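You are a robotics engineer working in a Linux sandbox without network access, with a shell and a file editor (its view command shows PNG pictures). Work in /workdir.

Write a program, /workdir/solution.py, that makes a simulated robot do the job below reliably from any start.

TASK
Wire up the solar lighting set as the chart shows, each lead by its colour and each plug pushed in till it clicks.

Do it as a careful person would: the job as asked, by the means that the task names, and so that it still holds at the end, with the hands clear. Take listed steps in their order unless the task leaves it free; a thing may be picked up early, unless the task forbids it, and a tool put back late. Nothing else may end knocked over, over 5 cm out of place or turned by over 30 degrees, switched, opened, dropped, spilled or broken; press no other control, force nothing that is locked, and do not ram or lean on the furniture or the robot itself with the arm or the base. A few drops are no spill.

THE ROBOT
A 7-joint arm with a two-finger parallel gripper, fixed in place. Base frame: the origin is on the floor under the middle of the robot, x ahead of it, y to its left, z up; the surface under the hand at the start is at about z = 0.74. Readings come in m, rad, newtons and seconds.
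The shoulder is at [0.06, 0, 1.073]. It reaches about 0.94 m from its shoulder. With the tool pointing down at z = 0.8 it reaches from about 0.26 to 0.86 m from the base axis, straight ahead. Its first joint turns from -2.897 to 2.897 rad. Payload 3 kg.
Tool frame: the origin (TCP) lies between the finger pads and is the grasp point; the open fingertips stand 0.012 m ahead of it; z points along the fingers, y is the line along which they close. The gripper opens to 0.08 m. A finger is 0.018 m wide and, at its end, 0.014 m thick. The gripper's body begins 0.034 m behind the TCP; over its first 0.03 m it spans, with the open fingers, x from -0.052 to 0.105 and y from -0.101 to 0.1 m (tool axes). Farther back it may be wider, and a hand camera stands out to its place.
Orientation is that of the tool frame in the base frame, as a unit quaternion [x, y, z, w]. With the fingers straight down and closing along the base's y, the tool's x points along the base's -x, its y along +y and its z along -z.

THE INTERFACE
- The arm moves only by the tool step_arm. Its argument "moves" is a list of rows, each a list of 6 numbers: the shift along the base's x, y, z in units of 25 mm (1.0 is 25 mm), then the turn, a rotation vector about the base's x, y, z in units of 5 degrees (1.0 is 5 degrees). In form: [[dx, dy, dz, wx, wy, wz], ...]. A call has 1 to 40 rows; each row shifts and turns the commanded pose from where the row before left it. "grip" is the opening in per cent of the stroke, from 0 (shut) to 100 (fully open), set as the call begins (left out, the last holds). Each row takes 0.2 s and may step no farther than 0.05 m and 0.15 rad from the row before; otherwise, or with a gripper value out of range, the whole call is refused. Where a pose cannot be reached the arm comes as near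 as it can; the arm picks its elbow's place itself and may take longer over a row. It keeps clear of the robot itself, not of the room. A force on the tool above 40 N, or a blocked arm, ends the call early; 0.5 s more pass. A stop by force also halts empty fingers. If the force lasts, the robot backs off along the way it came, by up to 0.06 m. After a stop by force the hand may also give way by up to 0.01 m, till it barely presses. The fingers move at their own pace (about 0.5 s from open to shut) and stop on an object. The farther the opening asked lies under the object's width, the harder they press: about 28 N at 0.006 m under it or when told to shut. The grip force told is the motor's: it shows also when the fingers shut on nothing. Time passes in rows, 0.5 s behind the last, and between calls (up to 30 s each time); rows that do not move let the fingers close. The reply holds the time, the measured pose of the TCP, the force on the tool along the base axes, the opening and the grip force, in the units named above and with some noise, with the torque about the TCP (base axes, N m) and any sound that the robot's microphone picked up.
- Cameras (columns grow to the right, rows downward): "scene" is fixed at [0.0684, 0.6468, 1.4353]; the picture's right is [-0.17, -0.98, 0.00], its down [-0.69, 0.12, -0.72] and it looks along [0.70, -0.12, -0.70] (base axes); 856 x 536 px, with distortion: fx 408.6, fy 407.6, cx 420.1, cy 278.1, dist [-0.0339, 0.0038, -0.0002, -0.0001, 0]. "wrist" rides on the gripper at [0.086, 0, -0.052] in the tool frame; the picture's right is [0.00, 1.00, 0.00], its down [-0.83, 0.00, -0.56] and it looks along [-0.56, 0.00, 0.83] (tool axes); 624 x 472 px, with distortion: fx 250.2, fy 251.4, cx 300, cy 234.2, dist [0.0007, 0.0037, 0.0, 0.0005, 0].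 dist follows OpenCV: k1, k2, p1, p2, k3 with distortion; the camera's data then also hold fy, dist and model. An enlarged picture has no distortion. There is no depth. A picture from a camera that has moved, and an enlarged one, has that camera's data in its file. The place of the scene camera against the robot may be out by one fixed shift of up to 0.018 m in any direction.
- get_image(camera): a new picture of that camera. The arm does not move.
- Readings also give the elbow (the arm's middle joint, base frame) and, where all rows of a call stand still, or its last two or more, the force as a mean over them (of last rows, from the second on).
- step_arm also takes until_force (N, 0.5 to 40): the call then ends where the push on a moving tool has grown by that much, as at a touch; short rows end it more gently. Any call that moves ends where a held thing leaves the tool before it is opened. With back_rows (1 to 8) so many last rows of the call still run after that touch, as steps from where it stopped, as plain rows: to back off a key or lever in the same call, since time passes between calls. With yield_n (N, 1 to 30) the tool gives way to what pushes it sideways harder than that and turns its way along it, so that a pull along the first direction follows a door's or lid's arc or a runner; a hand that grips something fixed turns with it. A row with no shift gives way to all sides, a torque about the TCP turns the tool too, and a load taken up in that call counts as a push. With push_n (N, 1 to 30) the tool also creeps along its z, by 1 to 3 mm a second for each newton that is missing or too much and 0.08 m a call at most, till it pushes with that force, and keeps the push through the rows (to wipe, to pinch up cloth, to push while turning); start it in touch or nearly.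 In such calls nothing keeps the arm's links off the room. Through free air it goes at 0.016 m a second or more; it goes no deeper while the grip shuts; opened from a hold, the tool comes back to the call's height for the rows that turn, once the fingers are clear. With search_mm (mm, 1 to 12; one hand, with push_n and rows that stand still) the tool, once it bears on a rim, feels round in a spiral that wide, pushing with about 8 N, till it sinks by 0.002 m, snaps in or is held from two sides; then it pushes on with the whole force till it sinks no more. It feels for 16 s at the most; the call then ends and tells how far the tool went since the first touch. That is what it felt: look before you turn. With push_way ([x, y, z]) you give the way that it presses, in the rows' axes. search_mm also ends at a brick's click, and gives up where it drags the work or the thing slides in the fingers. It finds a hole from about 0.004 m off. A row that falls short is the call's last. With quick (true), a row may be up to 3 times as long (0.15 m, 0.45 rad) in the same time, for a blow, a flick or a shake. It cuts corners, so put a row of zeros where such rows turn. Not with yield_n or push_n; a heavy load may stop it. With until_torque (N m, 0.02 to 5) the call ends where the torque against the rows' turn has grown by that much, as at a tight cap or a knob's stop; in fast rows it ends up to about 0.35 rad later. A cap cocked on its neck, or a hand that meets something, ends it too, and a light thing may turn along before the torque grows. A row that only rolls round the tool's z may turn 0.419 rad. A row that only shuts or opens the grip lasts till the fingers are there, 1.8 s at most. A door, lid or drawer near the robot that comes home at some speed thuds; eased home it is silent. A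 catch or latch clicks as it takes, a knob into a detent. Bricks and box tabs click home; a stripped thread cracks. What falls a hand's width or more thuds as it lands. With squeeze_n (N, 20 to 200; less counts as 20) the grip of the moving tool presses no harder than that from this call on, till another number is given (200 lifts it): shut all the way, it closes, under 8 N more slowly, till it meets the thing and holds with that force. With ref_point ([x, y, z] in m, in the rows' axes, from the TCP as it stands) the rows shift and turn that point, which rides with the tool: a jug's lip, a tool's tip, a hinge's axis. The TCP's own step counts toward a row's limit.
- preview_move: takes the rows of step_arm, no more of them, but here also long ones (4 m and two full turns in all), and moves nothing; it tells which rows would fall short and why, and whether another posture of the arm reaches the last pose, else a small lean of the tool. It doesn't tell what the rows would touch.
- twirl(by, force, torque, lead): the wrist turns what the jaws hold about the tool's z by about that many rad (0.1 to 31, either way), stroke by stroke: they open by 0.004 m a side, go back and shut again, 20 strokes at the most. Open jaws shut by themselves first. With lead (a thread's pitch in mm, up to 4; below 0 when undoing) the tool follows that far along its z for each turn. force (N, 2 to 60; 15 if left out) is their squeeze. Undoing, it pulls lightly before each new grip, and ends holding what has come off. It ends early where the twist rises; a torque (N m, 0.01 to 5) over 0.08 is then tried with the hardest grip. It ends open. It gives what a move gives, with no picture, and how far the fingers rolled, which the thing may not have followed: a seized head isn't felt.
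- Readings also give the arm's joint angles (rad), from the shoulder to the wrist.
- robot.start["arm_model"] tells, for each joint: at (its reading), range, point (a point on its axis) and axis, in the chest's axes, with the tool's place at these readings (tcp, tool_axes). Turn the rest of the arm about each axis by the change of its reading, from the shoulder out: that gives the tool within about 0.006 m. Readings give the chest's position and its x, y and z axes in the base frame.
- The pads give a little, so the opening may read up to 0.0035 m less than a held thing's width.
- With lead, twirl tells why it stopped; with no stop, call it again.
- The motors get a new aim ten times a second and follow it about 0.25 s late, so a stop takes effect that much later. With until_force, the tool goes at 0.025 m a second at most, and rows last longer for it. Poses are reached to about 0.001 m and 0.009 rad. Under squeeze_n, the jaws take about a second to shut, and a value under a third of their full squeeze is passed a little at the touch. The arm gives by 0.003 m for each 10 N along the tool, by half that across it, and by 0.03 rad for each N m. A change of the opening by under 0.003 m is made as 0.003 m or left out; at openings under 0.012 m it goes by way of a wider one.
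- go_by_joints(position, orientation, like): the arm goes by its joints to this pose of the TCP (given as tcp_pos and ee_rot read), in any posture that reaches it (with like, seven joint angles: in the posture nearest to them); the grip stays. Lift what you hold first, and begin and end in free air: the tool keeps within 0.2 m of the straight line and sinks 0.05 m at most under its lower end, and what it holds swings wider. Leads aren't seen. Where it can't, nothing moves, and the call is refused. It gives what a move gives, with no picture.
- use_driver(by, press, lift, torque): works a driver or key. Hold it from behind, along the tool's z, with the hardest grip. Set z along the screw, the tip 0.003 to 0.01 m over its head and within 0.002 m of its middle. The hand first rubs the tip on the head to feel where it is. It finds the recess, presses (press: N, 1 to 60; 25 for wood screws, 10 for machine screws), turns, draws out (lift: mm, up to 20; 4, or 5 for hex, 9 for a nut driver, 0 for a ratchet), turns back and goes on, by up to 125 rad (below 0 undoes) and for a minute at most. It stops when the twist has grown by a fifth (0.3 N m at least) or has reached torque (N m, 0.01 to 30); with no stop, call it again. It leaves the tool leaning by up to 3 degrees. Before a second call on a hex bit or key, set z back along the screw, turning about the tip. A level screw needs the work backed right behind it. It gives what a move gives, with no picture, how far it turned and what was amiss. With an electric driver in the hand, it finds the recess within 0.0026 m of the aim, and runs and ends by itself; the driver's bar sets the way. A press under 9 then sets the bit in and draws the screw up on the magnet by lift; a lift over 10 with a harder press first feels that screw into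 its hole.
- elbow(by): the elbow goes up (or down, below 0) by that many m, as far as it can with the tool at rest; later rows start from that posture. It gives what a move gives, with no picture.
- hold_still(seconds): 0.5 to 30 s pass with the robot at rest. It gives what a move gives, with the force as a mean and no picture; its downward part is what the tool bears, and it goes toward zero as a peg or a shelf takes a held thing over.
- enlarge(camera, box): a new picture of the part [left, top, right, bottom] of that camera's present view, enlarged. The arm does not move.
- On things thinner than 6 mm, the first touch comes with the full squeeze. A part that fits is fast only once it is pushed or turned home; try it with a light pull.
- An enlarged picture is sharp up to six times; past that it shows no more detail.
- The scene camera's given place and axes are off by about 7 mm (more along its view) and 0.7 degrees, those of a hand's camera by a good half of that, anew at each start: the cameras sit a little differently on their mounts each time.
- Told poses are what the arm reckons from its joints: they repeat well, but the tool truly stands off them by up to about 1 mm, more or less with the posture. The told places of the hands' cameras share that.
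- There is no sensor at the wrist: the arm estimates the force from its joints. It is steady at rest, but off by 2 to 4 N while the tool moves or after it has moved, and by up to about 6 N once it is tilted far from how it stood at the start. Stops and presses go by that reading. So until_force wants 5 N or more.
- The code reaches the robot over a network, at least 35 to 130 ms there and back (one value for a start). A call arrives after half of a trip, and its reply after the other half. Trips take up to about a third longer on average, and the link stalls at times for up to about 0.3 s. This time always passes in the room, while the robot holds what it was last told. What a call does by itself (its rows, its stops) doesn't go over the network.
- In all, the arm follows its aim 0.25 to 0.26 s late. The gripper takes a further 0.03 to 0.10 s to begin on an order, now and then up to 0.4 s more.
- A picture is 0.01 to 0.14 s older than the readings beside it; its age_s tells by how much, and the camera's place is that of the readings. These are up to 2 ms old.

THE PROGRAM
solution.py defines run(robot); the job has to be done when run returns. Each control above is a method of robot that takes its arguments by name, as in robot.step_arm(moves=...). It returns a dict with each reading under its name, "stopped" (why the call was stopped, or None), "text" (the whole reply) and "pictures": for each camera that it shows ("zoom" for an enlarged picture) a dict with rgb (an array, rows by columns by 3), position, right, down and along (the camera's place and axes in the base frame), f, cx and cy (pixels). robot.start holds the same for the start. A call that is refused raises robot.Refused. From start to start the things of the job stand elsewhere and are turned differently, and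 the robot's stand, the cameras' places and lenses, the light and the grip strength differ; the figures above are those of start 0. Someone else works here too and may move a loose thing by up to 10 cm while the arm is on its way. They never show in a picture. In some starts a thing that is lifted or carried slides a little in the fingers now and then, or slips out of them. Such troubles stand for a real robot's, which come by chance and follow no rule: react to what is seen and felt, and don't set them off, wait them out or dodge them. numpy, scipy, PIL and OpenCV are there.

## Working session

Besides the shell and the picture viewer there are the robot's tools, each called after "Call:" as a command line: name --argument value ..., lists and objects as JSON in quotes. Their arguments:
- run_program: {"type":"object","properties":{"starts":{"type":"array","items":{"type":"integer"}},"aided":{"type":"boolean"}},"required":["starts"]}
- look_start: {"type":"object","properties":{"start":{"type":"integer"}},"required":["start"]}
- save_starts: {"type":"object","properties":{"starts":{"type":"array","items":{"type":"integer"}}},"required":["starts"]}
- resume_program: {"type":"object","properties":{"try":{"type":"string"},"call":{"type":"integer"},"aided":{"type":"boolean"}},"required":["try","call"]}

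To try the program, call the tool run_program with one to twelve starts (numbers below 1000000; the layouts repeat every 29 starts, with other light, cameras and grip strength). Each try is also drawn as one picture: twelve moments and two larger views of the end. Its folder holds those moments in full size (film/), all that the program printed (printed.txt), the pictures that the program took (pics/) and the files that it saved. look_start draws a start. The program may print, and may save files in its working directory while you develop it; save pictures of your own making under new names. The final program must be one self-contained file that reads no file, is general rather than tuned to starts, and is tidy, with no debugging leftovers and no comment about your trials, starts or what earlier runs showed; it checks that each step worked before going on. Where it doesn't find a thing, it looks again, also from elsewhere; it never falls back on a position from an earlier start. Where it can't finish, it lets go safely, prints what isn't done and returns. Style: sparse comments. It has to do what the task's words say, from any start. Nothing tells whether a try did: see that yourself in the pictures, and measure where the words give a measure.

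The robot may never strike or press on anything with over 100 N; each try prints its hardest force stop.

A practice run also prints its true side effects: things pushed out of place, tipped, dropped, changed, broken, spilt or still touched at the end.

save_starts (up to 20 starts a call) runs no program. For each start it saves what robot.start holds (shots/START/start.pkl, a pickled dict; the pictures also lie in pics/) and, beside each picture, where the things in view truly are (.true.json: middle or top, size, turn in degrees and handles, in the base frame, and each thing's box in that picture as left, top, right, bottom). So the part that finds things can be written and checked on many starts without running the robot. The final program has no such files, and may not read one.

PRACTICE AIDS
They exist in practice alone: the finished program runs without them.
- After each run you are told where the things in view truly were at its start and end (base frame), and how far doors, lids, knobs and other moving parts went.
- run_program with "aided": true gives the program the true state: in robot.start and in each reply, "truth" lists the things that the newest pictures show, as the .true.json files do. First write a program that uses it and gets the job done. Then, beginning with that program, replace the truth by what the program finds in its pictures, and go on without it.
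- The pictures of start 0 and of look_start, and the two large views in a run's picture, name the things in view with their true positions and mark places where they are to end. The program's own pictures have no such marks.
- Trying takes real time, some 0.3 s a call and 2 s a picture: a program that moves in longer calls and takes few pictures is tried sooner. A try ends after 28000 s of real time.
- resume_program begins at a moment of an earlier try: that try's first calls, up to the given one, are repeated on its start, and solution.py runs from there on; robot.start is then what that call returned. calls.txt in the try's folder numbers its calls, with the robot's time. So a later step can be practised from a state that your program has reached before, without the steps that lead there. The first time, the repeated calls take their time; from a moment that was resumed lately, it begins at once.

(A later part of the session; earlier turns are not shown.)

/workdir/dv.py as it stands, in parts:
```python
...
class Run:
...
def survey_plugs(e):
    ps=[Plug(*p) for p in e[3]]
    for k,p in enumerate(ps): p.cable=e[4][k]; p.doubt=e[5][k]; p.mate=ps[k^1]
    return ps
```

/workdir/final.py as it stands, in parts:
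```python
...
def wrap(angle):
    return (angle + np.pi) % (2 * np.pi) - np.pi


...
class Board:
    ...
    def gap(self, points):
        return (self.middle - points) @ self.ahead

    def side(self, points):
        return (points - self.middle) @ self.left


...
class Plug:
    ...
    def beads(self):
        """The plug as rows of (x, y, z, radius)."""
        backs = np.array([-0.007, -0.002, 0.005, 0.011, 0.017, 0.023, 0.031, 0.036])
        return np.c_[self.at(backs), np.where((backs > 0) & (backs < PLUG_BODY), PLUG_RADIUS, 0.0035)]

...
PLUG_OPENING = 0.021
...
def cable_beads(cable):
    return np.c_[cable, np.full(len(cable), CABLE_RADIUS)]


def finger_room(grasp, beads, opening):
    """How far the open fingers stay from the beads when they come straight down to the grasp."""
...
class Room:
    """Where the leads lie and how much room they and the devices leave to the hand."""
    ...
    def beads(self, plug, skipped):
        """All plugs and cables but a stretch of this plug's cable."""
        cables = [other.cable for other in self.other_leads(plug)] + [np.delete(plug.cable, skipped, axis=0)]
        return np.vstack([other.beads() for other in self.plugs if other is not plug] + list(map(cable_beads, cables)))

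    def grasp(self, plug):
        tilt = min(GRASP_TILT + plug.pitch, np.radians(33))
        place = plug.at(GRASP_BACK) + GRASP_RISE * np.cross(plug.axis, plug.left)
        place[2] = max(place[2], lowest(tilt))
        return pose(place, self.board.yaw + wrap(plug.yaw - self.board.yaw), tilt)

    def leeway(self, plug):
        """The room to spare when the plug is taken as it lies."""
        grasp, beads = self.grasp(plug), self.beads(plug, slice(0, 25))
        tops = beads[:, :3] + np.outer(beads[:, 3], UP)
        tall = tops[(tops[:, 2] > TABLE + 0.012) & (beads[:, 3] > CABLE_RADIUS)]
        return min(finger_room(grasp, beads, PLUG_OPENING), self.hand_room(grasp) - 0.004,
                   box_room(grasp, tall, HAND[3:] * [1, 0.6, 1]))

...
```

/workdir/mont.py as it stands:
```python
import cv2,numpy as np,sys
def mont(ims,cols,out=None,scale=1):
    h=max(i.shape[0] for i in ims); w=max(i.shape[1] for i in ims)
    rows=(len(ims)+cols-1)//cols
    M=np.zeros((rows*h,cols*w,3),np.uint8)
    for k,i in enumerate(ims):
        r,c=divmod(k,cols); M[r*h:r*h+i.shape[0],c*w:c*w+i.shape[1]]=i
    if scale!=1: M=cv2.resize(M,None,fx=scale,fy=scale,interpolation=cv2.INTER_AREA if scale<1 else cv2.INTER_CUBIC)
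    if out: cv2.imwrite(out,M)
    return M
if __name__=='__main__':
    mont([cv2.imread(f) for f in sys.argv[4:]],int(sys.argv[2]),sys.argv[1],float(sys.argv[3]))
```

```bash
cd /workdir && cat src/f_job.py
```

```text
class Hold:
    """How a plug sits in the fingers."""

    def __init__(self, plug, grasp):
        axes = tool_axes(*grasp[3:])
        self.front, self.axis = (axes.T @ vector * [1, 0, 1] for vector in (plug.front - grasp[:3], plug.axis))
        self.tilt = max(grasp[4] - plug.pitch, np.radians(30))

    def before(self, board, socket, gap):
        """The pose that has the plug's body that far from the face.

        A plug held askew has its tip in line with the socket at first and, once that is in, the part in the fingers.
        """
        back = np.interp(gap, [0.004, 0.007], [GRASP_BACK, -PLUG_PIN])
        place = board.sockets[socket] - (gap + back) * board.ahead
        return pose(place - tool_axes(board.yaw, self.tilt) @ (self.front - back * self.axis), board.yaw, self.tilt)


class Job:
    CARRY_HEIGHT = TABLE + 0.075

    def __init__(self, robot):
        self.arm = Arm(robot)
        self.camera = Camera(self.arm)
        self.board, self.wires, self.room = None, None, None
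        self.seated, self.suspect = {}, set()
        self.felt, self.tried, self.relaid = [], [], []

    def station(self, gap=0.30, side=0.0):
        tilt = np.radians(-12)
        return pose(self.board.at(gap, side, 0.45) - tool_axes(self.board.yaw, tilt) @ CAMERA_AT, self.board.yaw, tilt)

    def go_to_station(self, goal, elbow=1):
        if not self.arm.near(goal) and not self.arm.hindrance(goal):
            self.arm.move(goal, grip=100)
        return self.arm.swing(goal, elbow)

    def reachable(self, paths):
        """The first of the paths that the arm can follow, if need be from another posture."""
        for elbow in (None, 1, -1, 0):
            if elbow is None or self.go_to_station(self.station(), elbow):
                too_far = True
                for path in paths:
                    hindrance = self.arm.hindrance(*path)
                    if not hindrance:
                        return path
                    too_far &= "stretched" in hindrance
                if too_far:
                    break
        return None

    def look_from(self, goal, points):
        """A picture of the points from that pose, or from as near to it as the arm comes."""
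        if not self.arm.move(goal) and "stretched" not in self.arm.reply["text"] and self.reachable([[goal]]):
            self.arm.move(goal)
        return self.camera.look(points)

    def find_board(self):
        for yaw in (0.0, 0.6, -0.6, 1.2, -1.2):
            self.arm.move(pose(0.42 * heading(yaw) + 1.15 * UP, yaw, 0.1), grip=100)
            for _ in range(4):
                view = self.camera.look()
                earlier, self.board = self.board, spot_board(view)
                if self.board is None:
                    break
                if earlier and np.linalg.norm(earlier.middle - self.board.middle) < 0.03:
                    self.camera.cloth = cloth_colour(view.rgb)
                    return
                self.go_to_station(self.station())
        raise GiveUp("the board with the devices was not found")

    def read_wires(self):
        board = self.board
        for distance, turn, elevation, half in ((0.42, 0.0, 0.21, 0.26), (0.38, 0.0, 0.35, 0.24),
                                                (0.42, 0.15, 0.3, 0.3), (0.42, -0.15, 0.3, 0.3)):
            goal = camera_pose(board.at(-0.21, 0, 0.21), distance, board.yaw + turn, elevation)
            corners = [board.at(-0.21, side, height) for side in (-half, half) for height in (0.06, 0.27)]
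            self.wires = read_chart(self.look_from(goal, corners))
            if self.wires:
                return
        raise GiveUp("the chart could not be read")

    def locate_sockets(self):
        board, sightings = self.board, []
        for stops in (np.linspace(0.365, -0.365, 5), np.linspace(-0.42, 0.42, 6), np.linspace(0.4, -0.4, 7)):
            for number, share in enumerate(stops):
                target, sign = board.at(0, share * board.length, SOCKET_HEIGHT), (-1) ** number
                for distance, turn, elevation, roll in ((0.21, 0.3, 0.4, 0.35), (0.26, -0.3, 0.8, -0.35))[::sign]:
                    goal = camera_pose(target, distance, board.yaw + sign * turn, elevation, roll)
                    view = self.look_from(goal, [target - 0.11 * board.left, target + 0.11 * board.left])
                    sightings += [(view, point) for point in spot_sockets(view, board)]
            fit = fit_sockets(sightings, board, self.camera.mount)
            if fit:
                self.board, self.camera.mount = fit
                return
        raise GiveUp("the ten sockets were not found")

    def home(self, socket):
        return Plug(self.seated[socket], self.board.sockets[socket], self.board.yaw, socket=socket)

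    def survey(self):
        """Makes out all leads, looking from elsewhere if one is unclear, and notes plugs that may have come out."""
        board, best, shown = self.board, None, set()
        for gap, side in ((0.30, 0.0), (0.30, 0.15), (0.30, -0.15), (0.36, 0.0)):
            if not self.go_to_station(self.station(gap, side)):
                continue
            if self.arm.width < 0.07:
                self.arm.grip(0.08)
            plan = Plan([self.camera.look([board.at(near, edge) for near in (-0.04, gap + 0.16)
                                           for edge in (-0.02 * sign, 0.56 * sign)]) for sign in (-1, 1)],
                        board, self.camera.cloth)
            shown |= {socket for socket in self.seated if plan.shows(self.home(socket))}
            plugs = []
            for colour in COLOURS:
                plugs += plan.leads(colour, [wire[1:] for wire in self.wires if wire[0] == colour],
                                    [self.home(socket) for socket in self.seated if self.seated[socket] == colour])
            merit = sum(1.0 if plug.doubt < Plan.NO_LINK else 0.5 for plug in plugs)
            if best is None or merit > best[0]:
                best = merit, plugs, plan
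            if merit == SOCKETS:
                break
        if best is None:
            raise GiveUp("the arm could not get to where it sees the table")
        if "pop" in self.arm.sounds:
            self.suspect, self.felt, self.arm.sounds = set(self.seated), [], ""
        self.suspect |= {socket for socket in self.seated if socket not in shown and self.felt.count(socket) < 2}
        self.room = Room(board, self.wires, self.seated, best[1])
        return Planner(self.room, best[2], self.tried, self.relaid)

    def inspect(self, plug):
        """The plug's exact pose from two close views; None if it isn't where it was seen."""
        middle, views = plug.at(PLUG_BODY / 2), []
        above = np.sin(1.08) * UP - np.cos(1.08) * self.board.ahead
        for swing in (0.32, -0.32):
            way = Rotation.from_rotvec(swing * plug.axis).apply(above)
            turn = np.clip(wrap(np.arctan2(-way[1], -way[0]) - self.board.yaw), -0.7, 0.7)
            goal = self.room.kept_off(camera_pose(middle, 0.24, self.board.yaw + turn, np.arcsin(way[2])))
            views.append(self.look_from(goal, plug.patch([-0.02, 0.06], [-0.04, 0.04])))
        fitted, quality = fit_plug(plug, views, self.camera.cloth, [0.004, 0.004, 0.003, 0.15, 0.1])
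        above_table = fitted.at(PLUG_BODY / 2)[2] - TABLE - PLUG_RADIUS - PLUG_BODY / 2 * abs(np.sin(fitted.pitch))
        if above_table < 0.003:
            fitted.front[2] -= above_table
        return fitted if quality > 0.55 else None

    def close_on(self, grasp, opening):
        """Comes down to the grasp and shuts the fingers; False if the way was blocked."""
        arm = self.arm
        if not arm.move(shifted(grasp, 0.13 * UP), shifted(grasp, 0.04 * UP), grip=opening / 0.0008):
            return False
        if not arm.step(shifted(grasp, 0.006 * UP), speed=0.008, until_force=12):
            return False
        arm.settle(shifted(grasp, 0.006 * UP))
        if not arm.step(grasp, speed=0.0015, until_force=10) and not arm.step(shifted(arm.aim, 0.001 * UP)):
            return False
        if arm.tcp[2] < grasp[2] - 0.0004:
            arm.step(shifted(arm.aim, (grasp[2] - arm.tcp[2]) * UP))
        return arm.near(grasp, 0.003, 0.05) and arm.grip(0.0)

    def holds_plug(self):
        return 0.0095 < self.arm.width < 0.0135

    def let_go(self, opening):
        self.arm.grip(opening)
        path = self.room.way_out(self.arm.aim)
        if not self.arm.move(*path):
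            self.arm.move(path[-1])

    def carry_path(self, grasp, hold, socket):
        start, end = grasp.copy(), hold.before(self.board, socket, 0.045)
        start[2] = end[2] = self.CARRY_HEIGHT
        return ([self.room.kept_off(start + share * (end - start)) for share in np.linspace(0, 1, 7)]
                + [hold.before(self.board, socket, 0.022)])

    def push(self, *poses):
        """Pushes the held plug through the poses, then takes the force off; True if it clicked."""
        arm, clicks = self.arm, self.arm.sounds.count("snap")
        arm.step(*poses, speed=0.0016, until_force=22)
        arm.step(shifted(arm.aim, (arm.tcp - arm.aim[:3]) @ self.board.ahead * self.board.ahead))
        return arm.sounds.count("snap") > clicks

    def insert(self, hold, socket):
        """Tries the socket's middle first, then feels round it; a pin that jams in the mouth is set straighter."""
        arm, board = self.arm, self.board
        for side, rise in ((0, 0), (0, -0.003), (0, 0.003), (0.003, 0), (-0.003, 0), (0, -0.006), (0, 0.006)):
            before, mouth, inside, beyond = (shifted(hold.before(board, socket, gap), side * board.left + rise * UP)
                                             for gap in (0.014, 0.007, 0.004, -0.0075))
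            if not (self.holds_plug() and arm.move(before, speed=0.005)):
                break
            arm.settle(before)
            if self.push(mouth, inside, beyond):
                return True
            if board.gap(arm.tcp) < board.gap(inside[:3]) + 0.002:
                for lift in (0.002, -0.002):
                    mend = (lift - rise / 2) * UP - side / 2 * board.left
                    arm.step(shifted(inside, mend), speed=0.0016, until_force=15)
                    if self.push(shifted(beyond, mend)):
                        return True
            arm.step(mouth, before, speed=0.005)
        return False

    def put_down(self):
        arm = self.arm
        spot = self.room.kept_off(shifted(arm.aim, -max(0.0, 0.09 - self.board.gap(arm.tcp)) * self.board.ahead))
        low = np.r_[spot[:2], lowest(spot[4]) + 0.006, spot[3:]]
        arm.step(spot, self.room.kept_off(low), speed=0.015, until_force=12)

    def plug_in(self, plug):
        """False if the arm can't get at the plug."""
        arm, room, socket = self.arm, self.room, self.room.socket(plug)
        self.tried.append(plug.front)
        seen = self.inspect(plug)
        if seen is None:
            return True
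        grasp = room.grasp(seen)
        hold = Hold(seen, grasp)
        home = hold.before(self.board, socket, -0.004)
        if not self.reachable([[shifted(grasp, 0.13 * UP), grasp, *self.carry_path(grasp, hold, socket), home, *room.way_out(home)]]):
            self.tried.append(plug.front)
            return False
        if self.close_on(grasp, PLUG_OPENING) and self.holds_plug():
            hold = Hold(seen, arm.now)
            if arm.move(*self.carry_path(grasp, hold, socket), speed=0.02) and self.insert(hold, socket):
                self.seated[socket] = plug.colour
                self.tried.pop()
            elif self.holds_plug():
                self.put_down()
        self.let_go(PLUG_OPENING + 0.004)
        return True

    def press_home(self, socket):
        """Feels whether a plug is still in its socket, and pushes it in again."""
        arm, plug = self.arm, self.home(socket)
        grasp = self.room.grasp(plug)
        clear, above, _ = self.room.way_out(grasp)
        self.felt.append(socket)
        if not self.reachable([[shifted(above, 0.06 * UP), above, clear, grasp, *self.room.way_out(grasp)]]):
            return
        if arm.move(shifted(above, 0.06 * UP), above, clear, grip=(PLUG_OPENING + 0.004) / 0.0008):
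            if arm.step(grasp, speed=0.008, until_force=12):
                arm.grip(0.0)
                if self.holds_plug():
                    self.push(shifted(grasp, 0.012 * self.board.ahead))
                else:
                    del self.seated[socket]
        self.let_go(PLUG_OPENING + 0.004)

    def move_cable(self, plug, paths):
        """Takes a cable at the start of one of the paths and lays it down at its end; False if none is in reach."""
        arm = self.arm
        path = self.reachable([[shifted(path[0], 0.13 * UP), *path, *self.room.way_out(path[-1])] for path in paths])
        if path is None:
            return False
        grasp, *rest = path[1:-3]
        self.tried += [grasp[:3], rest[-1][:3]]
        if self.close_on(grasp, CABLE_OPENING) and 0.0012 < arm.width < 0.0055:
            self.relaid.append(self.room.wire(plug))
            top = len(rest) // 2
            if arm.step(*rest[:top], speed=0.02, until_force=10):
                arm.step(*rest[top:-2], speed=0.02)
                arm.step(*rest[-2:], speed=0.005, until_force=10)
            else:
                arm.step(shifted(grasp, 0.008 * UP), speed=0.005, until_force=10)
        self.let_go(CABLE_OPENING)
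        return True

    def wire_up(self):
        idle = 0
        for _ in range(50):
            planner = self.survey()
            if self.suspect:
                while self.suspect:
                    self.press_home(self.suspect.pop())
            elif len(self.seated) == SOCKETS:
                return
            elif not any(self.move_cable(plug, paths) if paths else self.plug_in(plug) for plug, paths in planner.choices()):
                idle, self.tried = idle + 1, []
                if idle == 3:
                    raise GiveUp("no remaining plug could be found and taken")
        raise GiveUp("too many attempts failed")

    def unfinished(self):
        if not self.wires:
            return "no lead is plugged in"
        return "; ".join(f"the {colour} lead from socket {first + 1} to socket {second + 1} is not fully plugged in"
                         for colour, first, second in self.wires if not {first, second} <= set(self.seated) - self.suspect)


def run(robot):
    job = Job(robot)
    try:
        job.find_board()
        job.read_wires()
        job.locate_sockets()
        job.wire_up()
    except (GiveUp, robot.Refused) as reason:
        if job.room and job.arm.tcp[2] < TABLE + 0.2:
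            if job.arm.width < 0.0135:
                job.put_down()
            job.let_go(PLUG_OPENING + 0.004)
        print(f"Not done, as {reason}: {job.unfinished()}.")
    else:
        print("All five leads are wired as the chart shows.")
```

```bash
cd /workdir && cat shim.py dv.py lg.sh ed.py build.sh mkres.py sv.py t8.py; ls runs
```

```text
import pickle, time
np.set_printoptions(linewidth=200, suppress=True, precision=4)
LOG = []; TRUTH = [None]; NCALL = [0]
class Spy:
    def __init__(s, r): s.r = r; s.start = r.start; s.Refused = r.Refused; s.t = 0
    def __getattr__(s, n):
        f = getattr(s.r, n)
        def g(**k):
            o = f(**k); NCALL[0] += 1
            if o.get('truth'): TRUTH[0] = o['truth']
            if 't' in o: s.t = o['t']
            if n != 'preview_move' and 'tcp_pos' in o:
                LOG.append(('call', NCALL[0], n, {a: b for a, b in o.items() if a not in ('pictures', 'truth')}))
                if o.get('stopped') or o.get('heard') or 'out of reach' in o['text']:
                    print('   #%d %s stopped=%s heard=%s F=%s w=%.4f %s' % (NCALL[0], n, str(o.get('stopped'))[:70], o.get('heard'), o['ft_force'], o['gripper_width'], 'REACH' if 'out of reach' in o['text'] else ''))
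            return o
        return g
def patch(owner, name, after):
    f = owner[name] if isinstance(owner, dict) else getattr(owner, name)
    def g(*a, **k):
        o = f(*a, **k); after(o, *a, **k); return o
    owner.__setitem__(name, g) if isinstance(owner, dict) else setattr(owner, name, g)
JOB = [None]
def show(p):
    if p is None: return 'None'
    b = JOB[0].board
    return '%s[g%.1f s%.1f z%.1f y%.1f p%.1f]' % (p.colour[0].upper(), b.gap(p.front) * 1e3, b.side(p.front) * 1e3, (p.front[2] - TABLE) * 1e3, np.degrees(wrap(p.yaw - b.yaw)), np.degrees(p.pitch))
def plain(p): return (p.colour, p.front, p.yaw, p.pitch, p.socket)
def truth_of(p):
    t = TRUTH[0]
    if not t: return ''
    t = t['things'] if isinstance(t, dict) else t
    c = p.at(.0155); ts = [x for x in t if x['name'] == p.colour + ' plug']
    if not ts: return ''
    x = min(ts, key=lambda x: np.linalg.norm(np.array(x['centre']) - c)); d = c - np.array(x['centre'])
    return 'err(fwd %.1f lat %.1f z %.1f yaw %.1f) tilt %s' % (d @ p.axis * 1e3, d @ p.left * 1e3, d[2] * 1e3, np.degrees(wrap(p.yaw - np.radians(x['yaw'] + 90))), x.get('tilt'))
def a_look(v, cam, points=None):
    v.call = NCALL[0]; LOG.append(('view', v.call, {k: x for k, x in v.__dict__.items() if k != 'rgb'}, TRUTH[0]))
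patch(Camera, 'look', a_look)
def a_fit(o, plug, views, cloth, spread, **k):
    LOG.append(('fit', [v.call for v in views], plain(plug), plain(o[0]), o[1], spread))
    print('  fit #%s %s -> %s q=%.2f %s' % (views[-1].call, show(plug), show(o[0]), o[1], truth_of(o[0])))
patch(globals(), 'fit_plug', a_fit)
def a_survey(o, job, *a, **k):
    ps = job.room.plugs
    LOG.append(('survey', NCALL[0], dict(job.seated), [plain(p) for p in ps], [p.cable for p in ps], [p.doubt for p in ps], list(job.tried)))
    print('survey #%d t=%.0f seated=%s n=%d %s' % (NCALL[0], job.arm.robot.t, ''.join(map(str, sorted(job.seated))), len(ps), ' '.join('HIDDEN ' + show(p) for p in ps if p.doubt >= Plan.NO_LINK)))
patch(Job, 'survey', a_survey)
def a_sock(o, job):
    LOG.append(('board', dict(job.board.__dict__), job.camera.mount, job.camera.cloth, job.wires))
    print('board', job.board.middle, '%.2f' % np.degrees(job.board.yaw), 'mount', job.camera.mount * 1e3, 'cloth', job.camera.cloth, '#', NCALL[0])
patch(Job, 'locate_sockets', a_sock)
def ps(job, g): return 'g%.0f s%.0f z%.0f y%.0f' % (job.board.gap(g[:3]) * 1e3, job.board.side(g[:3]) * 1e3, (g[2] - TABLE) * 1e3, np.degrees(g[3] - job.board.yaw))
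patch(Job, 'insert', lambda o, job, hold, socket: print('  insert #%d' % NCALL[0], socket, o, 'w=%.4f' % job.arm.width, 'tilt %.1f' % np.degrees(hold.tilt)))
patch(Job, 'close_on', lambda o, job, g, w: print('  %s #%d %s w=%.4f' % ('grasp' if o else 'BLOCKED', NCALL[0], ps(job, g), job.arm.width), '' if o else job.arm.now - g))
patch(Job, 'put_down', lambda o, job: print('  PUT DOWN #%d' % NCALL[0]))
patch(Job, 'press_home', lambda o, job, s: print('  PRESS #%d' % NCALL[0], s, s in job.seated))
patch(Job, 'move_cable', lambda o, job, plug, paths: print('  cable #%d' % NCALL[0], plug.colour[0].upper(), o, ps(job, paths[0][0]), '->', ps(job, paths[0][-1]), 'top %.0f' % ((paths[0][6][2] - TABLE) * 1e3)))
_lg = Job.let_go
def let_go(job, opening):
    if job.arm.width < 0.0012: print('  EMPTY at let_go #%d' % NCALL[0], ps(job, job.arm.now))
    _lg(job, opening)
Job.let_go = let_go
patch(Arm, 'hindrance', lambda o, *a: o and print('  hindrance #%d' % NCALL[0], o[o.find('('):][:60]))
patch(Arm, 'swing', lambda o, arm, g, e: (o and e == 1) or print('  swing #%d' % NCALL[0], e, o))
patch(Job, '__init__', lambda o, job, robot: JOB.__setitem__(0, job))
_run = run
def run(robot):
    t = time.time()
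    try: _run(Spy(robot))
    finally:
        pickle.dump(LOG, open('log.pkl', 'wb'))
        print(' ' * 3000); print('END seated', sorted(JOB[0].seated), 'calls', NCALL[0], 'real %.0f' % (time.time() - t))
import pickle,glob,numpy as np,cv2
from mont import mont
np.set_printoptions(linewidth=200,suppress=True,precision=4)
for _f in sorted(glob.glob('src/[a-y]_*.py')): exec(compile(open(_f).read(),_f,'exec'))
def mk(d):
    v=View.__new__(View); v.__dict__.update(d); return v
def views(run):
    o=pickle.load(open(glob.glob('runs/%s*/views.pkl'%run)[0],'rb'))
    return {k:(mk(d) if isinstance(d,dict) else d) for k,d in o.items()}
def up(v): return np.ascontiguousarray(v.rgb[::-1,::-1,::-1])
import os,json
class Run:
    def __init__(s,name):
        s.dir=sorted(glob.glob('runs/%s'%name))[-1]
        s.log=pickle.load(open(s.dir+'/log.pkl','rb'))
        s.vs=[e for e in s.log if e[0]=='view']
        fs=sorted(glob.glob(s.dir+'/pics/*.png'),key=lambda f:int(os.path.basename(f).split('_')[0]))
        fs=[f for f in fs if not os.path.basename(f).startswith('000')]
        s.files=dict(zip([e[1] for e in s.vs],fs)); assert len(fs)==len(s.vs),(len(fs),len(s.vs))
        b=[e for e in s.log if e[0]=='board']
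        if b:
            s.board=Board.__new__(Board); s.board.__dict__.update(b[0][1]); s.mount,s.cloth,s.wires=b[0][2:5]
        s.calls=[e for e in s.log if e[0]=='call']
        s.surveys=[e for e in s.log if e[0]=='survey']; s.fits=[e for e in s.log if e[0]=='fit']
    def view(s,call):
        e=[e for e in s.vs if e[1]==call][0]
        v=mk(e[2]); v.rgb=cv2.imread(s.files[call])[...,::-1].copy(); v.truth=e[3]; return v
    def plan(s,call):
        return Plan([s.view(call-1),s.view(call)],s.board,s.cloth)
def draw_plan(P,plugs):
    s=P.layers
    im=(s['yellow'][...,None]*[0,255,255]+s['red'][...,None]*[0,0,255]+s['white'][...,None]*[255,200,200]).clip(0,255).astype(np.uint8)//3*2
    px=lambda p:np.round(((P.flatten(p)-P.origin)@P.frame.T/P.PIXEL)[...,::-1]).astype(np.int32)
    for p in plugs:
        cv2.arrowedLine(im,tuple(px(p.at(.028))),tuple(px(p.front)),(0,255,0),1,tipLength=.3)
        if p.cable is not None: cv2.polylines(im,[px(p.cable)],False,(255,0,0),1)
    return np.ascontiguousarray(im[:400,::-1][:,160:1160])
def draw_fit(v,p,crop=None):
    im=v.rgb.copy()
    pl,n,sc=outline(p,v)
    for q in v.project(body_points(p,pl,PLUG_RADIUS)): cv2.circle(im,tuple(np.round(q*8).astype(int)),8,(0,255,255),-1,cv2.LINE_AA,3)
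    if crop:
        c=np.round(v.project(p.at(.014))).astype(int); x=int(np.clip(c[0]-crop,0,624-2*crop)); y=int(np.clip(c[1]-crop,0,472-2*crop))
        im=im[y:y+2*crop,x:x+2*crop]
    return np.ascontiguousarray(im[::-1,::-1,::-1])

def survey_plugs(e):
    ps=[Plug(*p) for p in e[3]]
    for k,p in enumerate(ps): p.cable=e[4][k]; p.doubt=e[5][k]; p.mate=ps[k^1]
    return ps
#!/bin/bash
# compact log; second argument: only the unusual lines
grep -v '^ *$' runs/$1/printed.txt | sed -e 's/stopped in row [0-9]*: the force on the tool changed by as much as was aske/TOUCH/' -e 's/step_arm //' -e 's/stopped=None //' -e 's/heard=None //' -e 's/  fit \(#[0-9]*\) [A-Z]\[[^]]*\] ->/ fit \1/' | grep -v -e 'heard=snap' | if [ -n "$2" ]; then grep -v -e '^ fit.*q=\(0.[789]\|1\)' -e 'insert.*True' -e ' grasp .*w=0.0\(11\|03\|02\)' -e '^survey.*n=10 $' -e '^board' -e '^All five'; else cat; fi | cut -c1-150
def sub(f,a,b,n=1):
    s=open(f).read(); assert s.count(a)>=1,(f,a); open(f,'w').write(s.replace(a,b) if n==0 else s.replace(a,b,n))
def between(f,a,b,new):
    s=open(f).read(); i=s.index(a); j=s.index(b,i) if b else len(s); open(f,'w').write(s[:i]+new+s[j:])
A='src/a_base.py'; B='src/b_board.py'; C='src/c_chart.py'; D='src/d_leads.py'; E='src/e_room.py'; F='src/f_job.py'
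#!/bin/bash
cd /workdir; cat src/[a-y]_*.py > final.py
if [ "$1" = final ]; then cp final.py solution.py; else cat final.py shim.py $1 > solution.py; fi
python3 -m py_compile solution.py && wc -l solution.py
# usage: mkres.py run call [experiment.py] : build solution.py that resumes with the state logged in that run
import sys,subprocess
from dv import *
R=Run(sys.argv[1]); call=int(sys.argv[2])
sv=[e for e in R.surveys if e[1]>=call]
seated=(sv[0] if sv else R.surveys[-1])[2]
pj=json.load(open(R.dir+'/pics/000_wrist.json'))
s='''
def resumed(robot):
    r=Spy(robot); r.start=dict(robot.start); NCALL[0]=%d
    r.start['pictures']={'wrist':dict(f=%r,cx=%r,cy=%r,rgb=np.zeros((472,624,3)))}
    job=Job(r)
    job.board=Board(np.array(%r),%r,%r); job.board.sockets=np.array(%r)
    job.camera.mount=np.array(%r); job.camera.cloth=np.array(%r); job.wires=%r; job.seated=%r
    LOG.append(('board', dict(job.board.__dict__), job.camera.mount, job.camera.cloth, job.wires))
    return job
def run(robot):
    t=time.time(); job=resumed(robot)
    try: experiment(job)
    except GiveUp as e: print('GiveUp',e)
    finally:
        pickle.dump(LOG, open('log.pkl', 'wb')); print('END seated', sorted(job.seated), 'calls', NCALL[0], 'real %%.0f' %% (time.time() - t))
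def experiment(job): job.wire_up()
'''%(call,pj['f'],pj['cx'],pj['cy'],R.board.middle.tolist(),float(R.board.yaw),float(R.board.length),R.board.sockets.tolist(),R.mount.tolist(),R.cloth.tolist(),R.wires,seated)
if len(sys.argv)>3: s+=open(sys.argv[3]).read()
open('tmp/res.py','w').write(s); subprocess.run(['./build.sh','tmp/res.py'])
# sv.py run a b : survey plans between calls (real colours)
import sys
from dv import *
ims=[]
args=sys.argv[1:]
while args:
    R=Run(args[0]); a,b=int(args[1]),int(args[2]); args=args[3:]
    for e in R.surveys:
        if a<=e[1]<=b:
            B=R.board; vs=[R.view(e[1]-1),R.view(e[1])]; S=.0016
            pts=grid(B.at(-.03,.46,.0065),-B.left,-B.ahead,np.arange(0,.92,S),np.arange(0,.5,S))
            im=np.maximum(*[cv2.GaussianBlur(v.sample(pts),(0,0),.5) for v in vs]); im=np.ascontiguousarray((im*100/R.cloth[1]).clip(0,255).astype(np.uint8)[...,::-1])
            eye=vs[0].place
            def px(p):
                p=eye+(p-eye)*((TABLE+.0065-eye[2])/(p-eye)[...,2])[...,None]
                return np.round(np.stack([(.46-B.side(p))/S,(B.gap(p)+.03)/S],-1)).astype(np.int32)
            for p in survey_plugs(e):
                if p.loose_ends():
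                    cv2.arrowedLine(im,tuple(px(p.at(.028))),tuple(px(p.front)),(255,0,0),1,tipLength=.3); cv2.polylines(im,[px(p.cable)],False,(255,0,0),1)
            cv2.putText(im,'%s #%d'%(R.dir[5:],e[1]),(5,305),0,.6,(255,255,255),1); ims.append(im)
mont(ims,3 if len(ims)>4 else 2,'tmp/b.png',.9 if len(ims)>4 else 1)
print(len(ims))
import sys,time
from dv import *
def ideal(P,plugs,seated,R):
    return Planner(Room(R.board,R.wires,seated,plugs),P,[],[])
ims=[]
for run,idx in (('013_start0',[0,2,4]),('013_start1',[0,4,13,14]),('013_start17',[0,1,3,8]),('013_start18',[0])):
    R=Run(run); b=R.board
    for i in idx:
        e=R.surveys[i]; P=R.plan(e[1]); ps=survey_plugs(e)
        t=time.time(); pl=ideal(P,ps,e[2],R); ch=pl.choices(); t=time.time()-t
        im=draw_plan(P,ps); im[np.ascontiguousarray(P.table[:400,::-1][:,160:1160])<.5]+=np.uint8(40)
        px=lambda p:(int(1319-160-((p-P.origin)@P.frame[1])/P.PIXEL),int((p-P.origin)@P.frame[0]/P.PIXEL))
        for k,(c,pp) in enumerate(ch[:4]):
            c=pp or c
            if isinstance(c,Plug): cv2.putText(im,str(k),px(c.front),0,.9,(255,255,0),2)
            else:
                p=c[0]; cv2.polylines(im,[np.array([px(q[:3]) for q in p])],False,(0,128+127*(k==0),255*(k>0)),1+(k==0)); cv2.putText(im,str(k),px(p[0][:3]),0,.9,(0,255,0),2); cv2.circle(im,px(p[-1][:3]),5,(0,255,0),-1)
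        cv2.putText(im,'%s %d %.1fs'%(run,i,t),(10,385),0,.8,(255,255,255),2); ims.append(im)
mont(ims,3,'tmp/a.png',.55)
002_start1
004_start0
005_start0
006_start0
007_start0
008_start0
009_start0
010_start0
010_start16
010_start26
011_start0
012_start0
013_start0
013_start1
013_start17
013_start18
014_start17
015_start0
016_start0
016_start27
016_start4
017_start27
018_start30
018_start32
018_start33
018_start40
018_start46
018_start49
018_start50
018_start51
018_start53
019_start32
020_start32
021_start32
022_start30
022_start31
022_start33
022_start34
022_start35
022_start36
022_start37
022_start38
022_start39
022_start41
022_start42
022_start43
023_start31
```

```bash
cd /workdir && ./lg.sh 022_start30 q | cut -c1-220 | head -80
```

```text
  cable #134 Y True g309 s-144 z13 y-75 -> g295 s140 z16 y-90 top 263
  cable #149 R True g241 s51 z13 y68 -> g408 s-130 z16 y90 top 286
   #212 stopped=stopped in row 15: the force on the tool changed by as much as was ask F=[0.1, -1.0, -3.7] w=0.0116 
  cable #262 R True g303 s-98 z13 y4 -> g150 s35 z16 y0 top 83
  cable #302 R True g195 s-85 z13 y-56 -> g138 s-115 z16 y-0 top 83
END seated [0, 1, 2, 3, 4, 5, 6, 7, 8, 9] calls 327 real 874
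```

```bash
cd /workdir && cat > t16.py <<'EOF'
import sys
from dv import *
rows=[]
for d in sorted(sum([glob.glob('runs/%s*'%a) for a in sys.argv[1:]],[])):
    try: R=Run(d[5:])
    except Exception as e: continue
    b=R.board if hasattr(R,'board') else None
    for e,f in zip(R.surveys,R.surveys[1:]):
        new=set(f[2])-set(e[2])
        if len(new)!=1: continue
        s=new.pop(); w=[w for w in R.wires if s in w[1:]][0]; o=sum(w[1:])-s
        if o in e[2]: continue
        fit=[x for x in R.fits if e[1]<x[1][-1]<f[1]][-1]
        ps=survey_plugs(e); p=min(ps,key=lambda p:np.linalg.norm(p.front-fit[2][1]))
        qs=survey_plugs(f); q=[q for q in qs if q.socket==s]
        own,other=b.side(b.sockets[[s,o]]); sg=np.sign(own-other)
        room=Room(b,R.wires,f[2],qs)
        r=lambda p:'g%4.0f d%4.0f y%4.0f'%(b.gap(p.front)*1e3,(own-b.side(p.front))*sg*1e3,np.degrees(wrap(p.yaw-b.yaw))*sg)
        if q:
            m=q[0].mate
            own_room=finger_room(room.grasp(m),np.vstack([cable_beads(m.cable[25:]),q[0].beads()]),PLUG_OPENING)
            res='%s own %5.1f lee %5.1f %s'%(r(m),own_room*1e3,room.leeway(m)*1e3,'HID' if m.doubt>=30 else '')
        else: res='none'; own_room=-1
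        rows.append((own_room,'%s #%3d s%d span %3.0f | plug %s | mate %s | after %s'%(d[5:],e[1],s,abs(own-other)*1e3,r(p),r(p.mate),res)))
rows.sort()
for _,r in rows[:45]: print(r)
print(len(rows))
EOF
python3 t16.py 018 022
```

```text
022_start37 #186 s4 span 150 | plug g 128 d-107 y  62 | mate g  82 d -31 y  62 | after g  82 d -31 y  62 own -12.4 lee -12.4 
022_start41 #268 s4 span 150 | plug g 137 d-127 y  62 | mate g  75 d  -5 y  52 | after g  74 d  -4 y  52 own -10.5 lee -10.5 
018_start53 #192 s4 span 150 | plug g  55 d-115 y  16 | mate g  34 d -36 y  16 | after g  38 d -36 y  31 own  -9.3 lee  -9.3 
022_start31 #158 s4 span 149 | plug g 132 d-122 y  95 | mate g  97 d -32 y 125 | after g  95 d -35 y 110 own  -3.3 lee -33.9 
018_start40 #160 s4 span 150 | plug g  46 d -48 y   7 | mate g  40 d  31 y   2 | after g  37 d  30 y  12 own   4.6 lee   4.6 
018_start50 #142 s5 span 187 | plug g  76 d -47 y  11 | mate g  61 d  32 y  11 | after g  51 d  40 y  11 own  12.7 lee  12.7 
022_start38 # 64 s9 span  73 | plug g  85 d -32 y  30 | mate g  43 d  36 y  30 | after g  28 d  44 y  20 own  16.0 lee   1.4 
022_start30 #197 s5 span 188 | plug g  80 d -51 y  11 | mate g  80 d  31 y   6 | after g  67 d  45 y   0 own  18.6 lee  13.8 
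022_start41 #222 s5 span 188 | plug g  43 d -47 y  -5 | mate g  51 d  49 y  -5 | after g  48 d  47 y   6 own  19.6 lee  16.1 
022_start37 #139 s5 span 188 | plug g  76 d -48 y -10 | mate g  92 d  31 y -15 | after g  53 d  60 y  -5 own  30.9 lee  20.5 
018_start51 # 33 s9 span  73 | plug g  46 d -14 y  -6 | mate g  58 d  64 y  -6 | after g  59 d  67 y  -6 own  38.9 lee  22.8 
022_start34 # 37 s8 span  73 | plug g  54 d -10 y -14 | mate g  72 d  68 y -14 | after g  72 d  71 y  -8 own  43.0 lee  27.4 
022_start33 # 36 s9 span  73 | plug g  77 d -30 y -17 | mate g 102 d  45 y -17 | after g  93 d  62 y -17 own  44.7 lee  32.8 
022_start39 # 33 s0 span  83 | plug g  59 d  -3 y -10 | mate g  70 d  76 y -10 | after g  69 d  78 y  -5 own  50.1 lee  25.1 
022_start42 #163 s5 span 187 | plug g  63 d -23 y -34 | mate g 113 d  41 y -39 | after g 110 d  64 y -39 own  53.3 lee  23.3 
022_start31 #385 s6 span 149 | plug g  99 d  99 y -17 | mate g 155 d 123 y -43 | after g 159 d 125 y-100 own  53.5 lee  28.5 
018_start40 # 36 s9 span  73 | plug g  59 d   0 y -33 | mate g 101 d  66 y -33 | after g 101 d  69 y -28 own  53.8 lee  12.7 
022_start39 #141 s5 span 189 | plug g  83 d -10 y   1 | mate g  83 d  70 y   1 | after g  72 d  82 y  -5 own  54.7 lee  29.4 
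022_start42 # 40 s8 span  73 | plug g  92 d -21 y  -8 | mate g 103 d  58 y  -8 | after g  90 d  83 y -19 own  57.5 lee  27.0 
018_start51 # 91 s0 span  83 | plug g 106 d  11 y  -5 | mate g 106 d  59 y   1 | after g  87 d  87 y -25 own  62.6 lee   3.8 
018_start51 #293 s4 span 149 | plug g  85 d  11 y -15 | mate g 157 d 121 y -61 | after g 156 d 122 y -61 own  63.2 lee   1.0 
022_start38 #228 s3 span  78 | plug g 130 d  16 y -16 | mate g 141 d  70 y  20 | after g 131 d 105 y -16 own  63.3 lee  50.3 
018_start46 #229 s2 span  78 | plug g 141 d  11 y -10 | mate g 136 d  42 y   6 | after g 101 d  79 y -20 own  63.3 lee  -5.0 
022_start33 #241 s6 span 150 | plug g 230 d 173 y  -2 | mate g 222 d 207 y  19 | after g 218 d 212 y -53 own  69.0 lee   5.2 
018_start40 #247 s5 span 188 | plug g  98 d 162 y  -8 | mate g 185 d 169 y  38 | after g 156 d 178 y -29 own  69.9 lee  37.6 
022_start35 #171 s2 span  78 | plug g 108 d  15 y   0 | mate g 108 d  62 y   6 | after g  94 d  93 y -30 own  70.1 lee  16.0 
022_start43 #216 s4 span 150 | plug g 135 d  13 y -10 | mate g 134 d  54 y   1 | after g 105 d  90 y -25 own  71.7 lee -13.4 
022_start30 #155 s3 span  78 | plug g 135 d  32 y -26 | mate g 139 d  67 y  20 | after g 128 d  97 y -31 own  71.7 lee   9.6 
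018_start53 # 33 s8 span  73 | plug g  96 d   1 y -10 | mate g 109 d  80 y -10 | after g  94 d 108 y -30 own  74.2 lee  13.2 
018_start32 #182 s1 span  83 | plug g 107 d  47 y  -0 | mate g 109 d  94 y   5 | after g  96 d 119 y -37 own  74.9 lee  22.1 
022_start39 # 78 s8 span  73 | plug g  48 d  54 y -20 | mate g  88 d 112 y -20 | after g  84 d 120 y -20 own  76.3 lee  21.0 
022_start30 #266 s4 span 150 | plug g  83 d  -0 y   6 | mate g 163 d 163 y -51 | after g 161 d 163 y -46 own  76.8 lee  -2.5 
018_start49 # 33 s8 span  73 | plug g 104 d -10 y -25 | mate g 138 d  62 y -25 | after g 129 d  96 y -41 own  76.9 lee  24.2 
018_start49 #193 s4 span 150 | plug g 150 d   8 y  -5 | mate g 149 d  62 y   0 | after g 133 d  89 y -25 own  77.9 lee   9.1 
022_start37 # 33 s8 span  73 | plug g 128 d -19 y -30 | mate g 167 d  50 y -30 | after g 162 d 101 y -56 own  78.5 lee  50.9 
022_start43 #173 s1 span  83 | plug g  63 d  57 y  -1 | mate g  65 d 138 y  -6 | after g  62 d 142 y -21 own  78.6 lee  21.7 
022_start38 #270 s1 span  83 | plug g 176 d 134 y -16 | mate g 172 d 198 y   5 | after g 168 d 215 y -62 own  78.6 lee  69.9 
018_start51 #171 s3 span  78 | plug g 152 d  39 y  -1 | mate g 153 d  83 y   5 | after g 137 d 121 y -37 own  78.6 lee   3.8 
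022_start42 #250 s3 span  78 | plug g 229 d  79 y  -2 | mate g 230 d 121 y   3 | after g 246 d 163 y-100 own  78.8 lee  37.9 
022_start42 #205 s4 span 150 | plug g 198 d 104 y  18 | mate g 257 d 190 y  33 | after g 223 d 179 y -86 own  79.3 lee  39.8 
022_start34 #195 s4 span 150 | plug g 154 d   8 y  -3 | mate g 154 d  57 y   2 | after g 134 d  84 y -29 own  79.5 lee   9.6 
022_start41 #289 s3 span  78 | plug g 228 d  80 y  -0 | mate g 216 d 124 y   5 | after g 221 d 167 y -88 own  79.6 lee  18.8 
018_start32 # 33 s8 span  73 | plug g 104 d   3 y -25 | mate g 139 d  74 y -25 | after g 133 d 107 y -46 own  79.6 lee  34.3 
022_start41 # 79 s0 span  83 | plug g 122 d   0 y   6 | mate g 116 d  80 y   6 | after g  97 d 112 y -30 own  79.6 lee -13.0 
022_start41 # 33 s8 span  73 | plug g 120 d  11 y -10 | mate g 133 d  90 y -10 | after g 121 d 120 y -41 own  79.7 lee  37.1 
95
```

```bash
cd /workdir && ./lg.sh 022_start41 | sed -n '/survey #79/,/survey #222/p' | cut -c1-130; python3 sv.py 022_start41 79 200
```

```text
survey #79 t=128 seated=89 n=10 
 fit #83 Y[g121.6 s292.4 z6.3 y4.3 p-1.1] q=1.00 err(fwd -1.6 lat -0.4 z 0.6 yaw 0.3) tilt 90
  grasp #91 g145 s291 z16 y4 w=0.0113 
  insert #96 0 True w=0.0114 tilt 31.2
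survey #102 t=165 seated=089 n=10 
  grasp #109 g142 s210 z13 y-30 w=0.0032 
  cable #114 Y True g142 s210 z13 y-30 -> g138 s215 z16 y0 top 83
survey #118 t=196 seated=089 n=10 
  grasp #125 g123 s213 z13 y-14 w=0.0034 
  cable #130 Y True g123 s213 z13 y-14 -> g153 s215 z16 y0 top 83
survey #134 t=227 seated=089 n=10 
  grasp #140 g165 s224 z13 y-27 w=0.0036 
  cable #145 Y True g165 s224 z13 y-27 -> g168 s215 z16 y0 top 83
survey #149 t=255 seated=089 n=10 
  grasp #155 g182 s217 z13 y-20 w=0.0036 
  cable #160 Y True g182 s217 z13 y-20 -> g186 s215 z16 y0 top 83
survey #164 t=283 seated=089 n=10 
  grasp #172 g155 s211 z13 y-3 w=0.0031 
  cable #177 Y True g155 s211 z13 y-3 -> g156 s230 z16 y0 top 83
survey #183 t=317 seated=089 n=10 
 fit #187 Y[g88.0 s221.5 z6.4 y0.1 p-12.0] q=0.88 err(fwd -1.8 lat 0.7 z 0.6 yaw 3.1) tilt 79
  grasp #193 g110 s221 z21 y0 w=0.0117 
  insert #199 1 True w=0.0117 tilt 31.4
survey #205 t=352 seated=0189 n=10 
  grasp #211 g225 s-59 z13 y64 w=0.0034 
  cable #216 Y True g225 s-59 z13 y64 -> g406 s200 z16 y90 top 269
survey #222 t=407 seated=0189 n=10 
7
```

View /workdir/tmp/b.png

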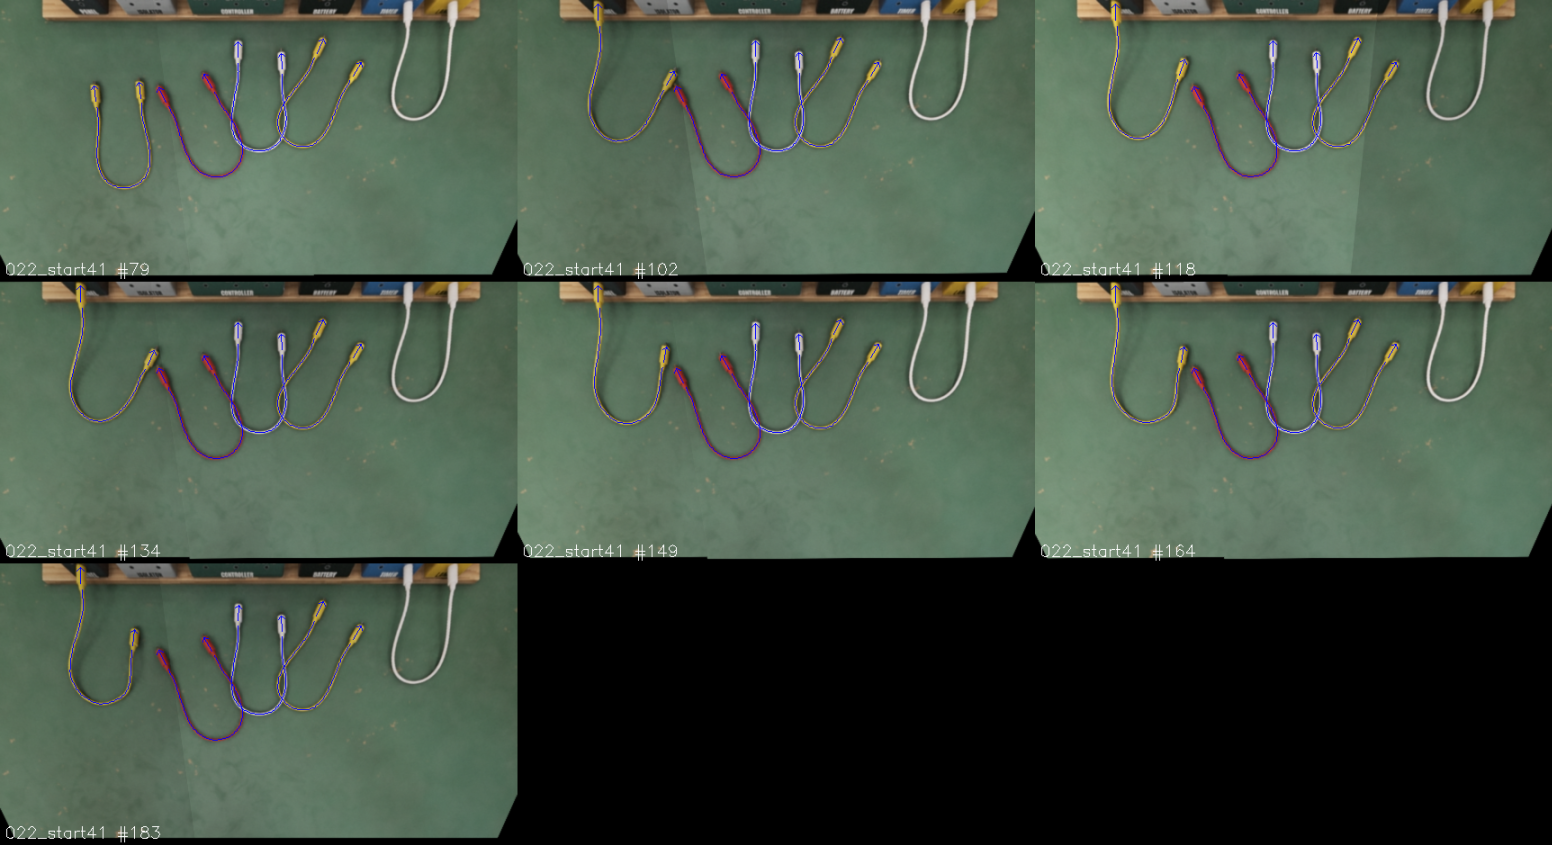

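```bash
cd /workdir && cat > t17.py <<'EOF'
import sys
from dv import *
for d in sorted(sum([glob.glob('runs/%s*'%a) for a in sys.argv[1:]],[])):
    R=Run(d[5:]); t=R.vs[-1][3]
    t=t['things'] if isinstance(t,dict) else t
    ps=[x for x in t if x['name'].endswith('plug')]
    b=R.board
    print(d[5:],' '.join('%s%.1f/%.1f'%(x['name'][0],b.gap(np.array(x['centre']))*1e3,(x['centre'][2]-.78)*1e3) for x in sorted(ps,key=lambda x:-b.side(np.array(x['centre'])))))
print(ps[0]); print([x for x in t if 'lead' in x['name']][:1])
EOF
python3 t17.py 022; ./lg.sh 022_start30 | sed -n '/survey #197/,/survey #250/p' | cut -c1-150 | head -14; grep -n snap runs/022_start30/printed.txt | cut -c1-160
```

```text
022_start30 y12.6/0.0 y12.7/0.0 y12.8/0.0 y13.0/0.0 r13.1/0.0 w15.1/-1.0 r13.3/0.0 w13.5/0.0 w13.6/0.0 w13.7/0.0
022_start31 y11.4/0.0 y11.7/0.0 y11.8/0.0 y12.1/0.0 r12.2/0.0 r12.7/0.0 w262.4/-33.0 w266.1/-33.0 w13.1/0.0 w13.4/0.0
022_start33 y14.9/0.0 y14.9/0.0 y14.8/0.0 y14.8/-1.0 r14.8/0.0 w14.8/0.0 r14.8/0.0 w14.8/0.0 w14.8/0.0 w14.8/0.0
022_start34 y13.1/0.0 y13.1/0.0 y12.4/0.0 y13.2/0.0 r13.2/-1.0 w14.0/0.0 r13.3/-1.0 w13.4/0.0 w13.4/0.0 w13.4/0.0
022_start35 y12.5/0.0 y12.5/0.0 y12.5/0.0 y12.6/0.0 r12.6/0.0 w12.6/0.0 r12.6/-1.0 w12.7/0.0 w12.7/0.0 w12.7/0.0
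022_start36 y13.8/0.0 y13.8/0.0 y13.8/0.0 y13.8/0.0 r13.8/0.0 w13.7/0.0 r13.7/0.0 w13.7/0.0 w13.7/0.0 w13.7/0.0
022_start37 y12.6/0.0 y12.6/0.0 y12.6/0.0 y12.6/0.0 r86.6/-33.0 r12.6/0.0 w12.6/0.0 w12.7/-1.0 w12.7/0.0 w12.7/0.0
022_start38 y13.0/-1.0 y13.1/0.0 y13.1/0.0 y13.1/0.0 r13.1/-1.0 w13.1/0.0 r13.1/0.0 w13.1/0.0 w13.1/0.0 w13.1/0.0
022_start39 y13.7/0.0 y13.6/0.0 y13.6/0.0 y13.6/0.0 r13.6/0.0 w13.5/0.0 r13.5/0.0 w13.5/0.0 w13.4/0.0 w13.4/-1.0
022_start41 y12.4/0.0 y12.4/0.0 y12.4/0.0 y12.4/0.0 r12.4/0.0 r84.4/-32.0 w12.4/0.0 w12.4/0.0 w12.4/0.0 w12.4/0.0
022_start42 y13.4/0.0 y13.2/0.0 y13.1/0.0 y12.9/0.0 r12.8/0.0 w12.7/0.0 r12.4/0.0 w12.2/0.0 w12.1/0.0 w11.9/0.0
022_start43 y14.1/0.0 y14.0/0.0 y14.0/0.0 y13.9/0.0 r13.9/0.0 w13.8/0.0 r13.7/0.0 w13.7/0.0 w13.6/0.0 w13.6/0.0
{'name': 'yellow plug', 'centre': [0.726, 0.068, 0.78], 'size': [0.013, 0.013, 0.048], 'yaw': -90.0, 'tilt': 90, 'foot_top_z': [0.771, 0.789]}
[{'name': 'yellow lead', 'centre': [0.626, 0.048, 0.761], 'corners': [[0.583, 0.097, 0.752], [0.568, 0.047, 0.742], [0.703, -0.01, 0.78], [0.703, 0.068, 0.78]], 'top_z': 0.78}]
survey #197 t=364 seated=012389 n=10 
 fit #201 W[g81.9 s39.2 z7.8 y10.4 p-0.5] q=0.87 err(fwd -1.2 lat -0.2 z 2.0 yaw 0.5) tilt 90
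  grasp #208 g105 s35 z16 y10 w=0.0116 
   #212 stopped=stopped in row 15: the force on the tool changed by as much as was ask F=[0.1, -1.0, -3.7] w=0.0116 
  insert #219 5 True w=0.0116 tilt 31.1
survey #225 t=408 seated=0123589 n=10 
 fit #230 W[g68.7 s-54.6 z7.2 y2.5 p0.2] q=0.80 err(fwd -0.9 lat 1.0 z 0.1 yaw 0.6) tilt 90
  grasp #236 g93 s-56 z16 y2 w=0.0119 
  insert #242 7 True w=0.0119 tilt 31.4
survey #250 t=449 seated=01235789 n=10 
5:   #46 step_arm stopped=stopped in row 15: the force on the tool changed by as much as was ask heard=snap F=[-3.7, 0.4, -0.1] w=0.0119 
10:   #68 step_arm stopped=stopped in row 15: the force on the tool changed by as much as was ask heard=snap F=[-1.0, -0.1, -3.1] w=0.0116 
15:   #90 step_arm stopped=stopped in row 15: the force on the tool changed by as much as was ask heard=snap F=[-3.2, 1.2, -1.2] w=0.0116 
20:   #113 step_arm stopped=None heard=snap F=[-17.5, 5.8, 0.0] w=0.0119 
31:   #169 step_arm stopped=stopped in row 15: the force on the tool changed by as much as was ask heard=snap F=[-3.0, 0.0, -0.2] w=0.0116 
36:   #190 step_arm stopped=stopped in row 15: the force on the tool changed by as much as was ask heard=snap F=[-4.3, 2.1, -0.5] w=0.0116 
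42:   #219 step_arm stopped=None heard=snap F=[6.6, -0.4, -5.1] w=0.0116 
47:   #241 step_arm stopped=stopped in row 15: the force on the tool changed by as much as was ask heard=snap F=[-6.3, 2.8, -1.5] w=0.0119 
55:   #282 step_arm stopped=stopped in row 15: the force on the tool changed by as much as was ask heard=snap F=[-5.7, 1.8, 0.5] w=0.0119 
63:   #320 step_arm stopped=None heard=snap F=[-18.9, 5.0, -1.1] w=0.0116 
```

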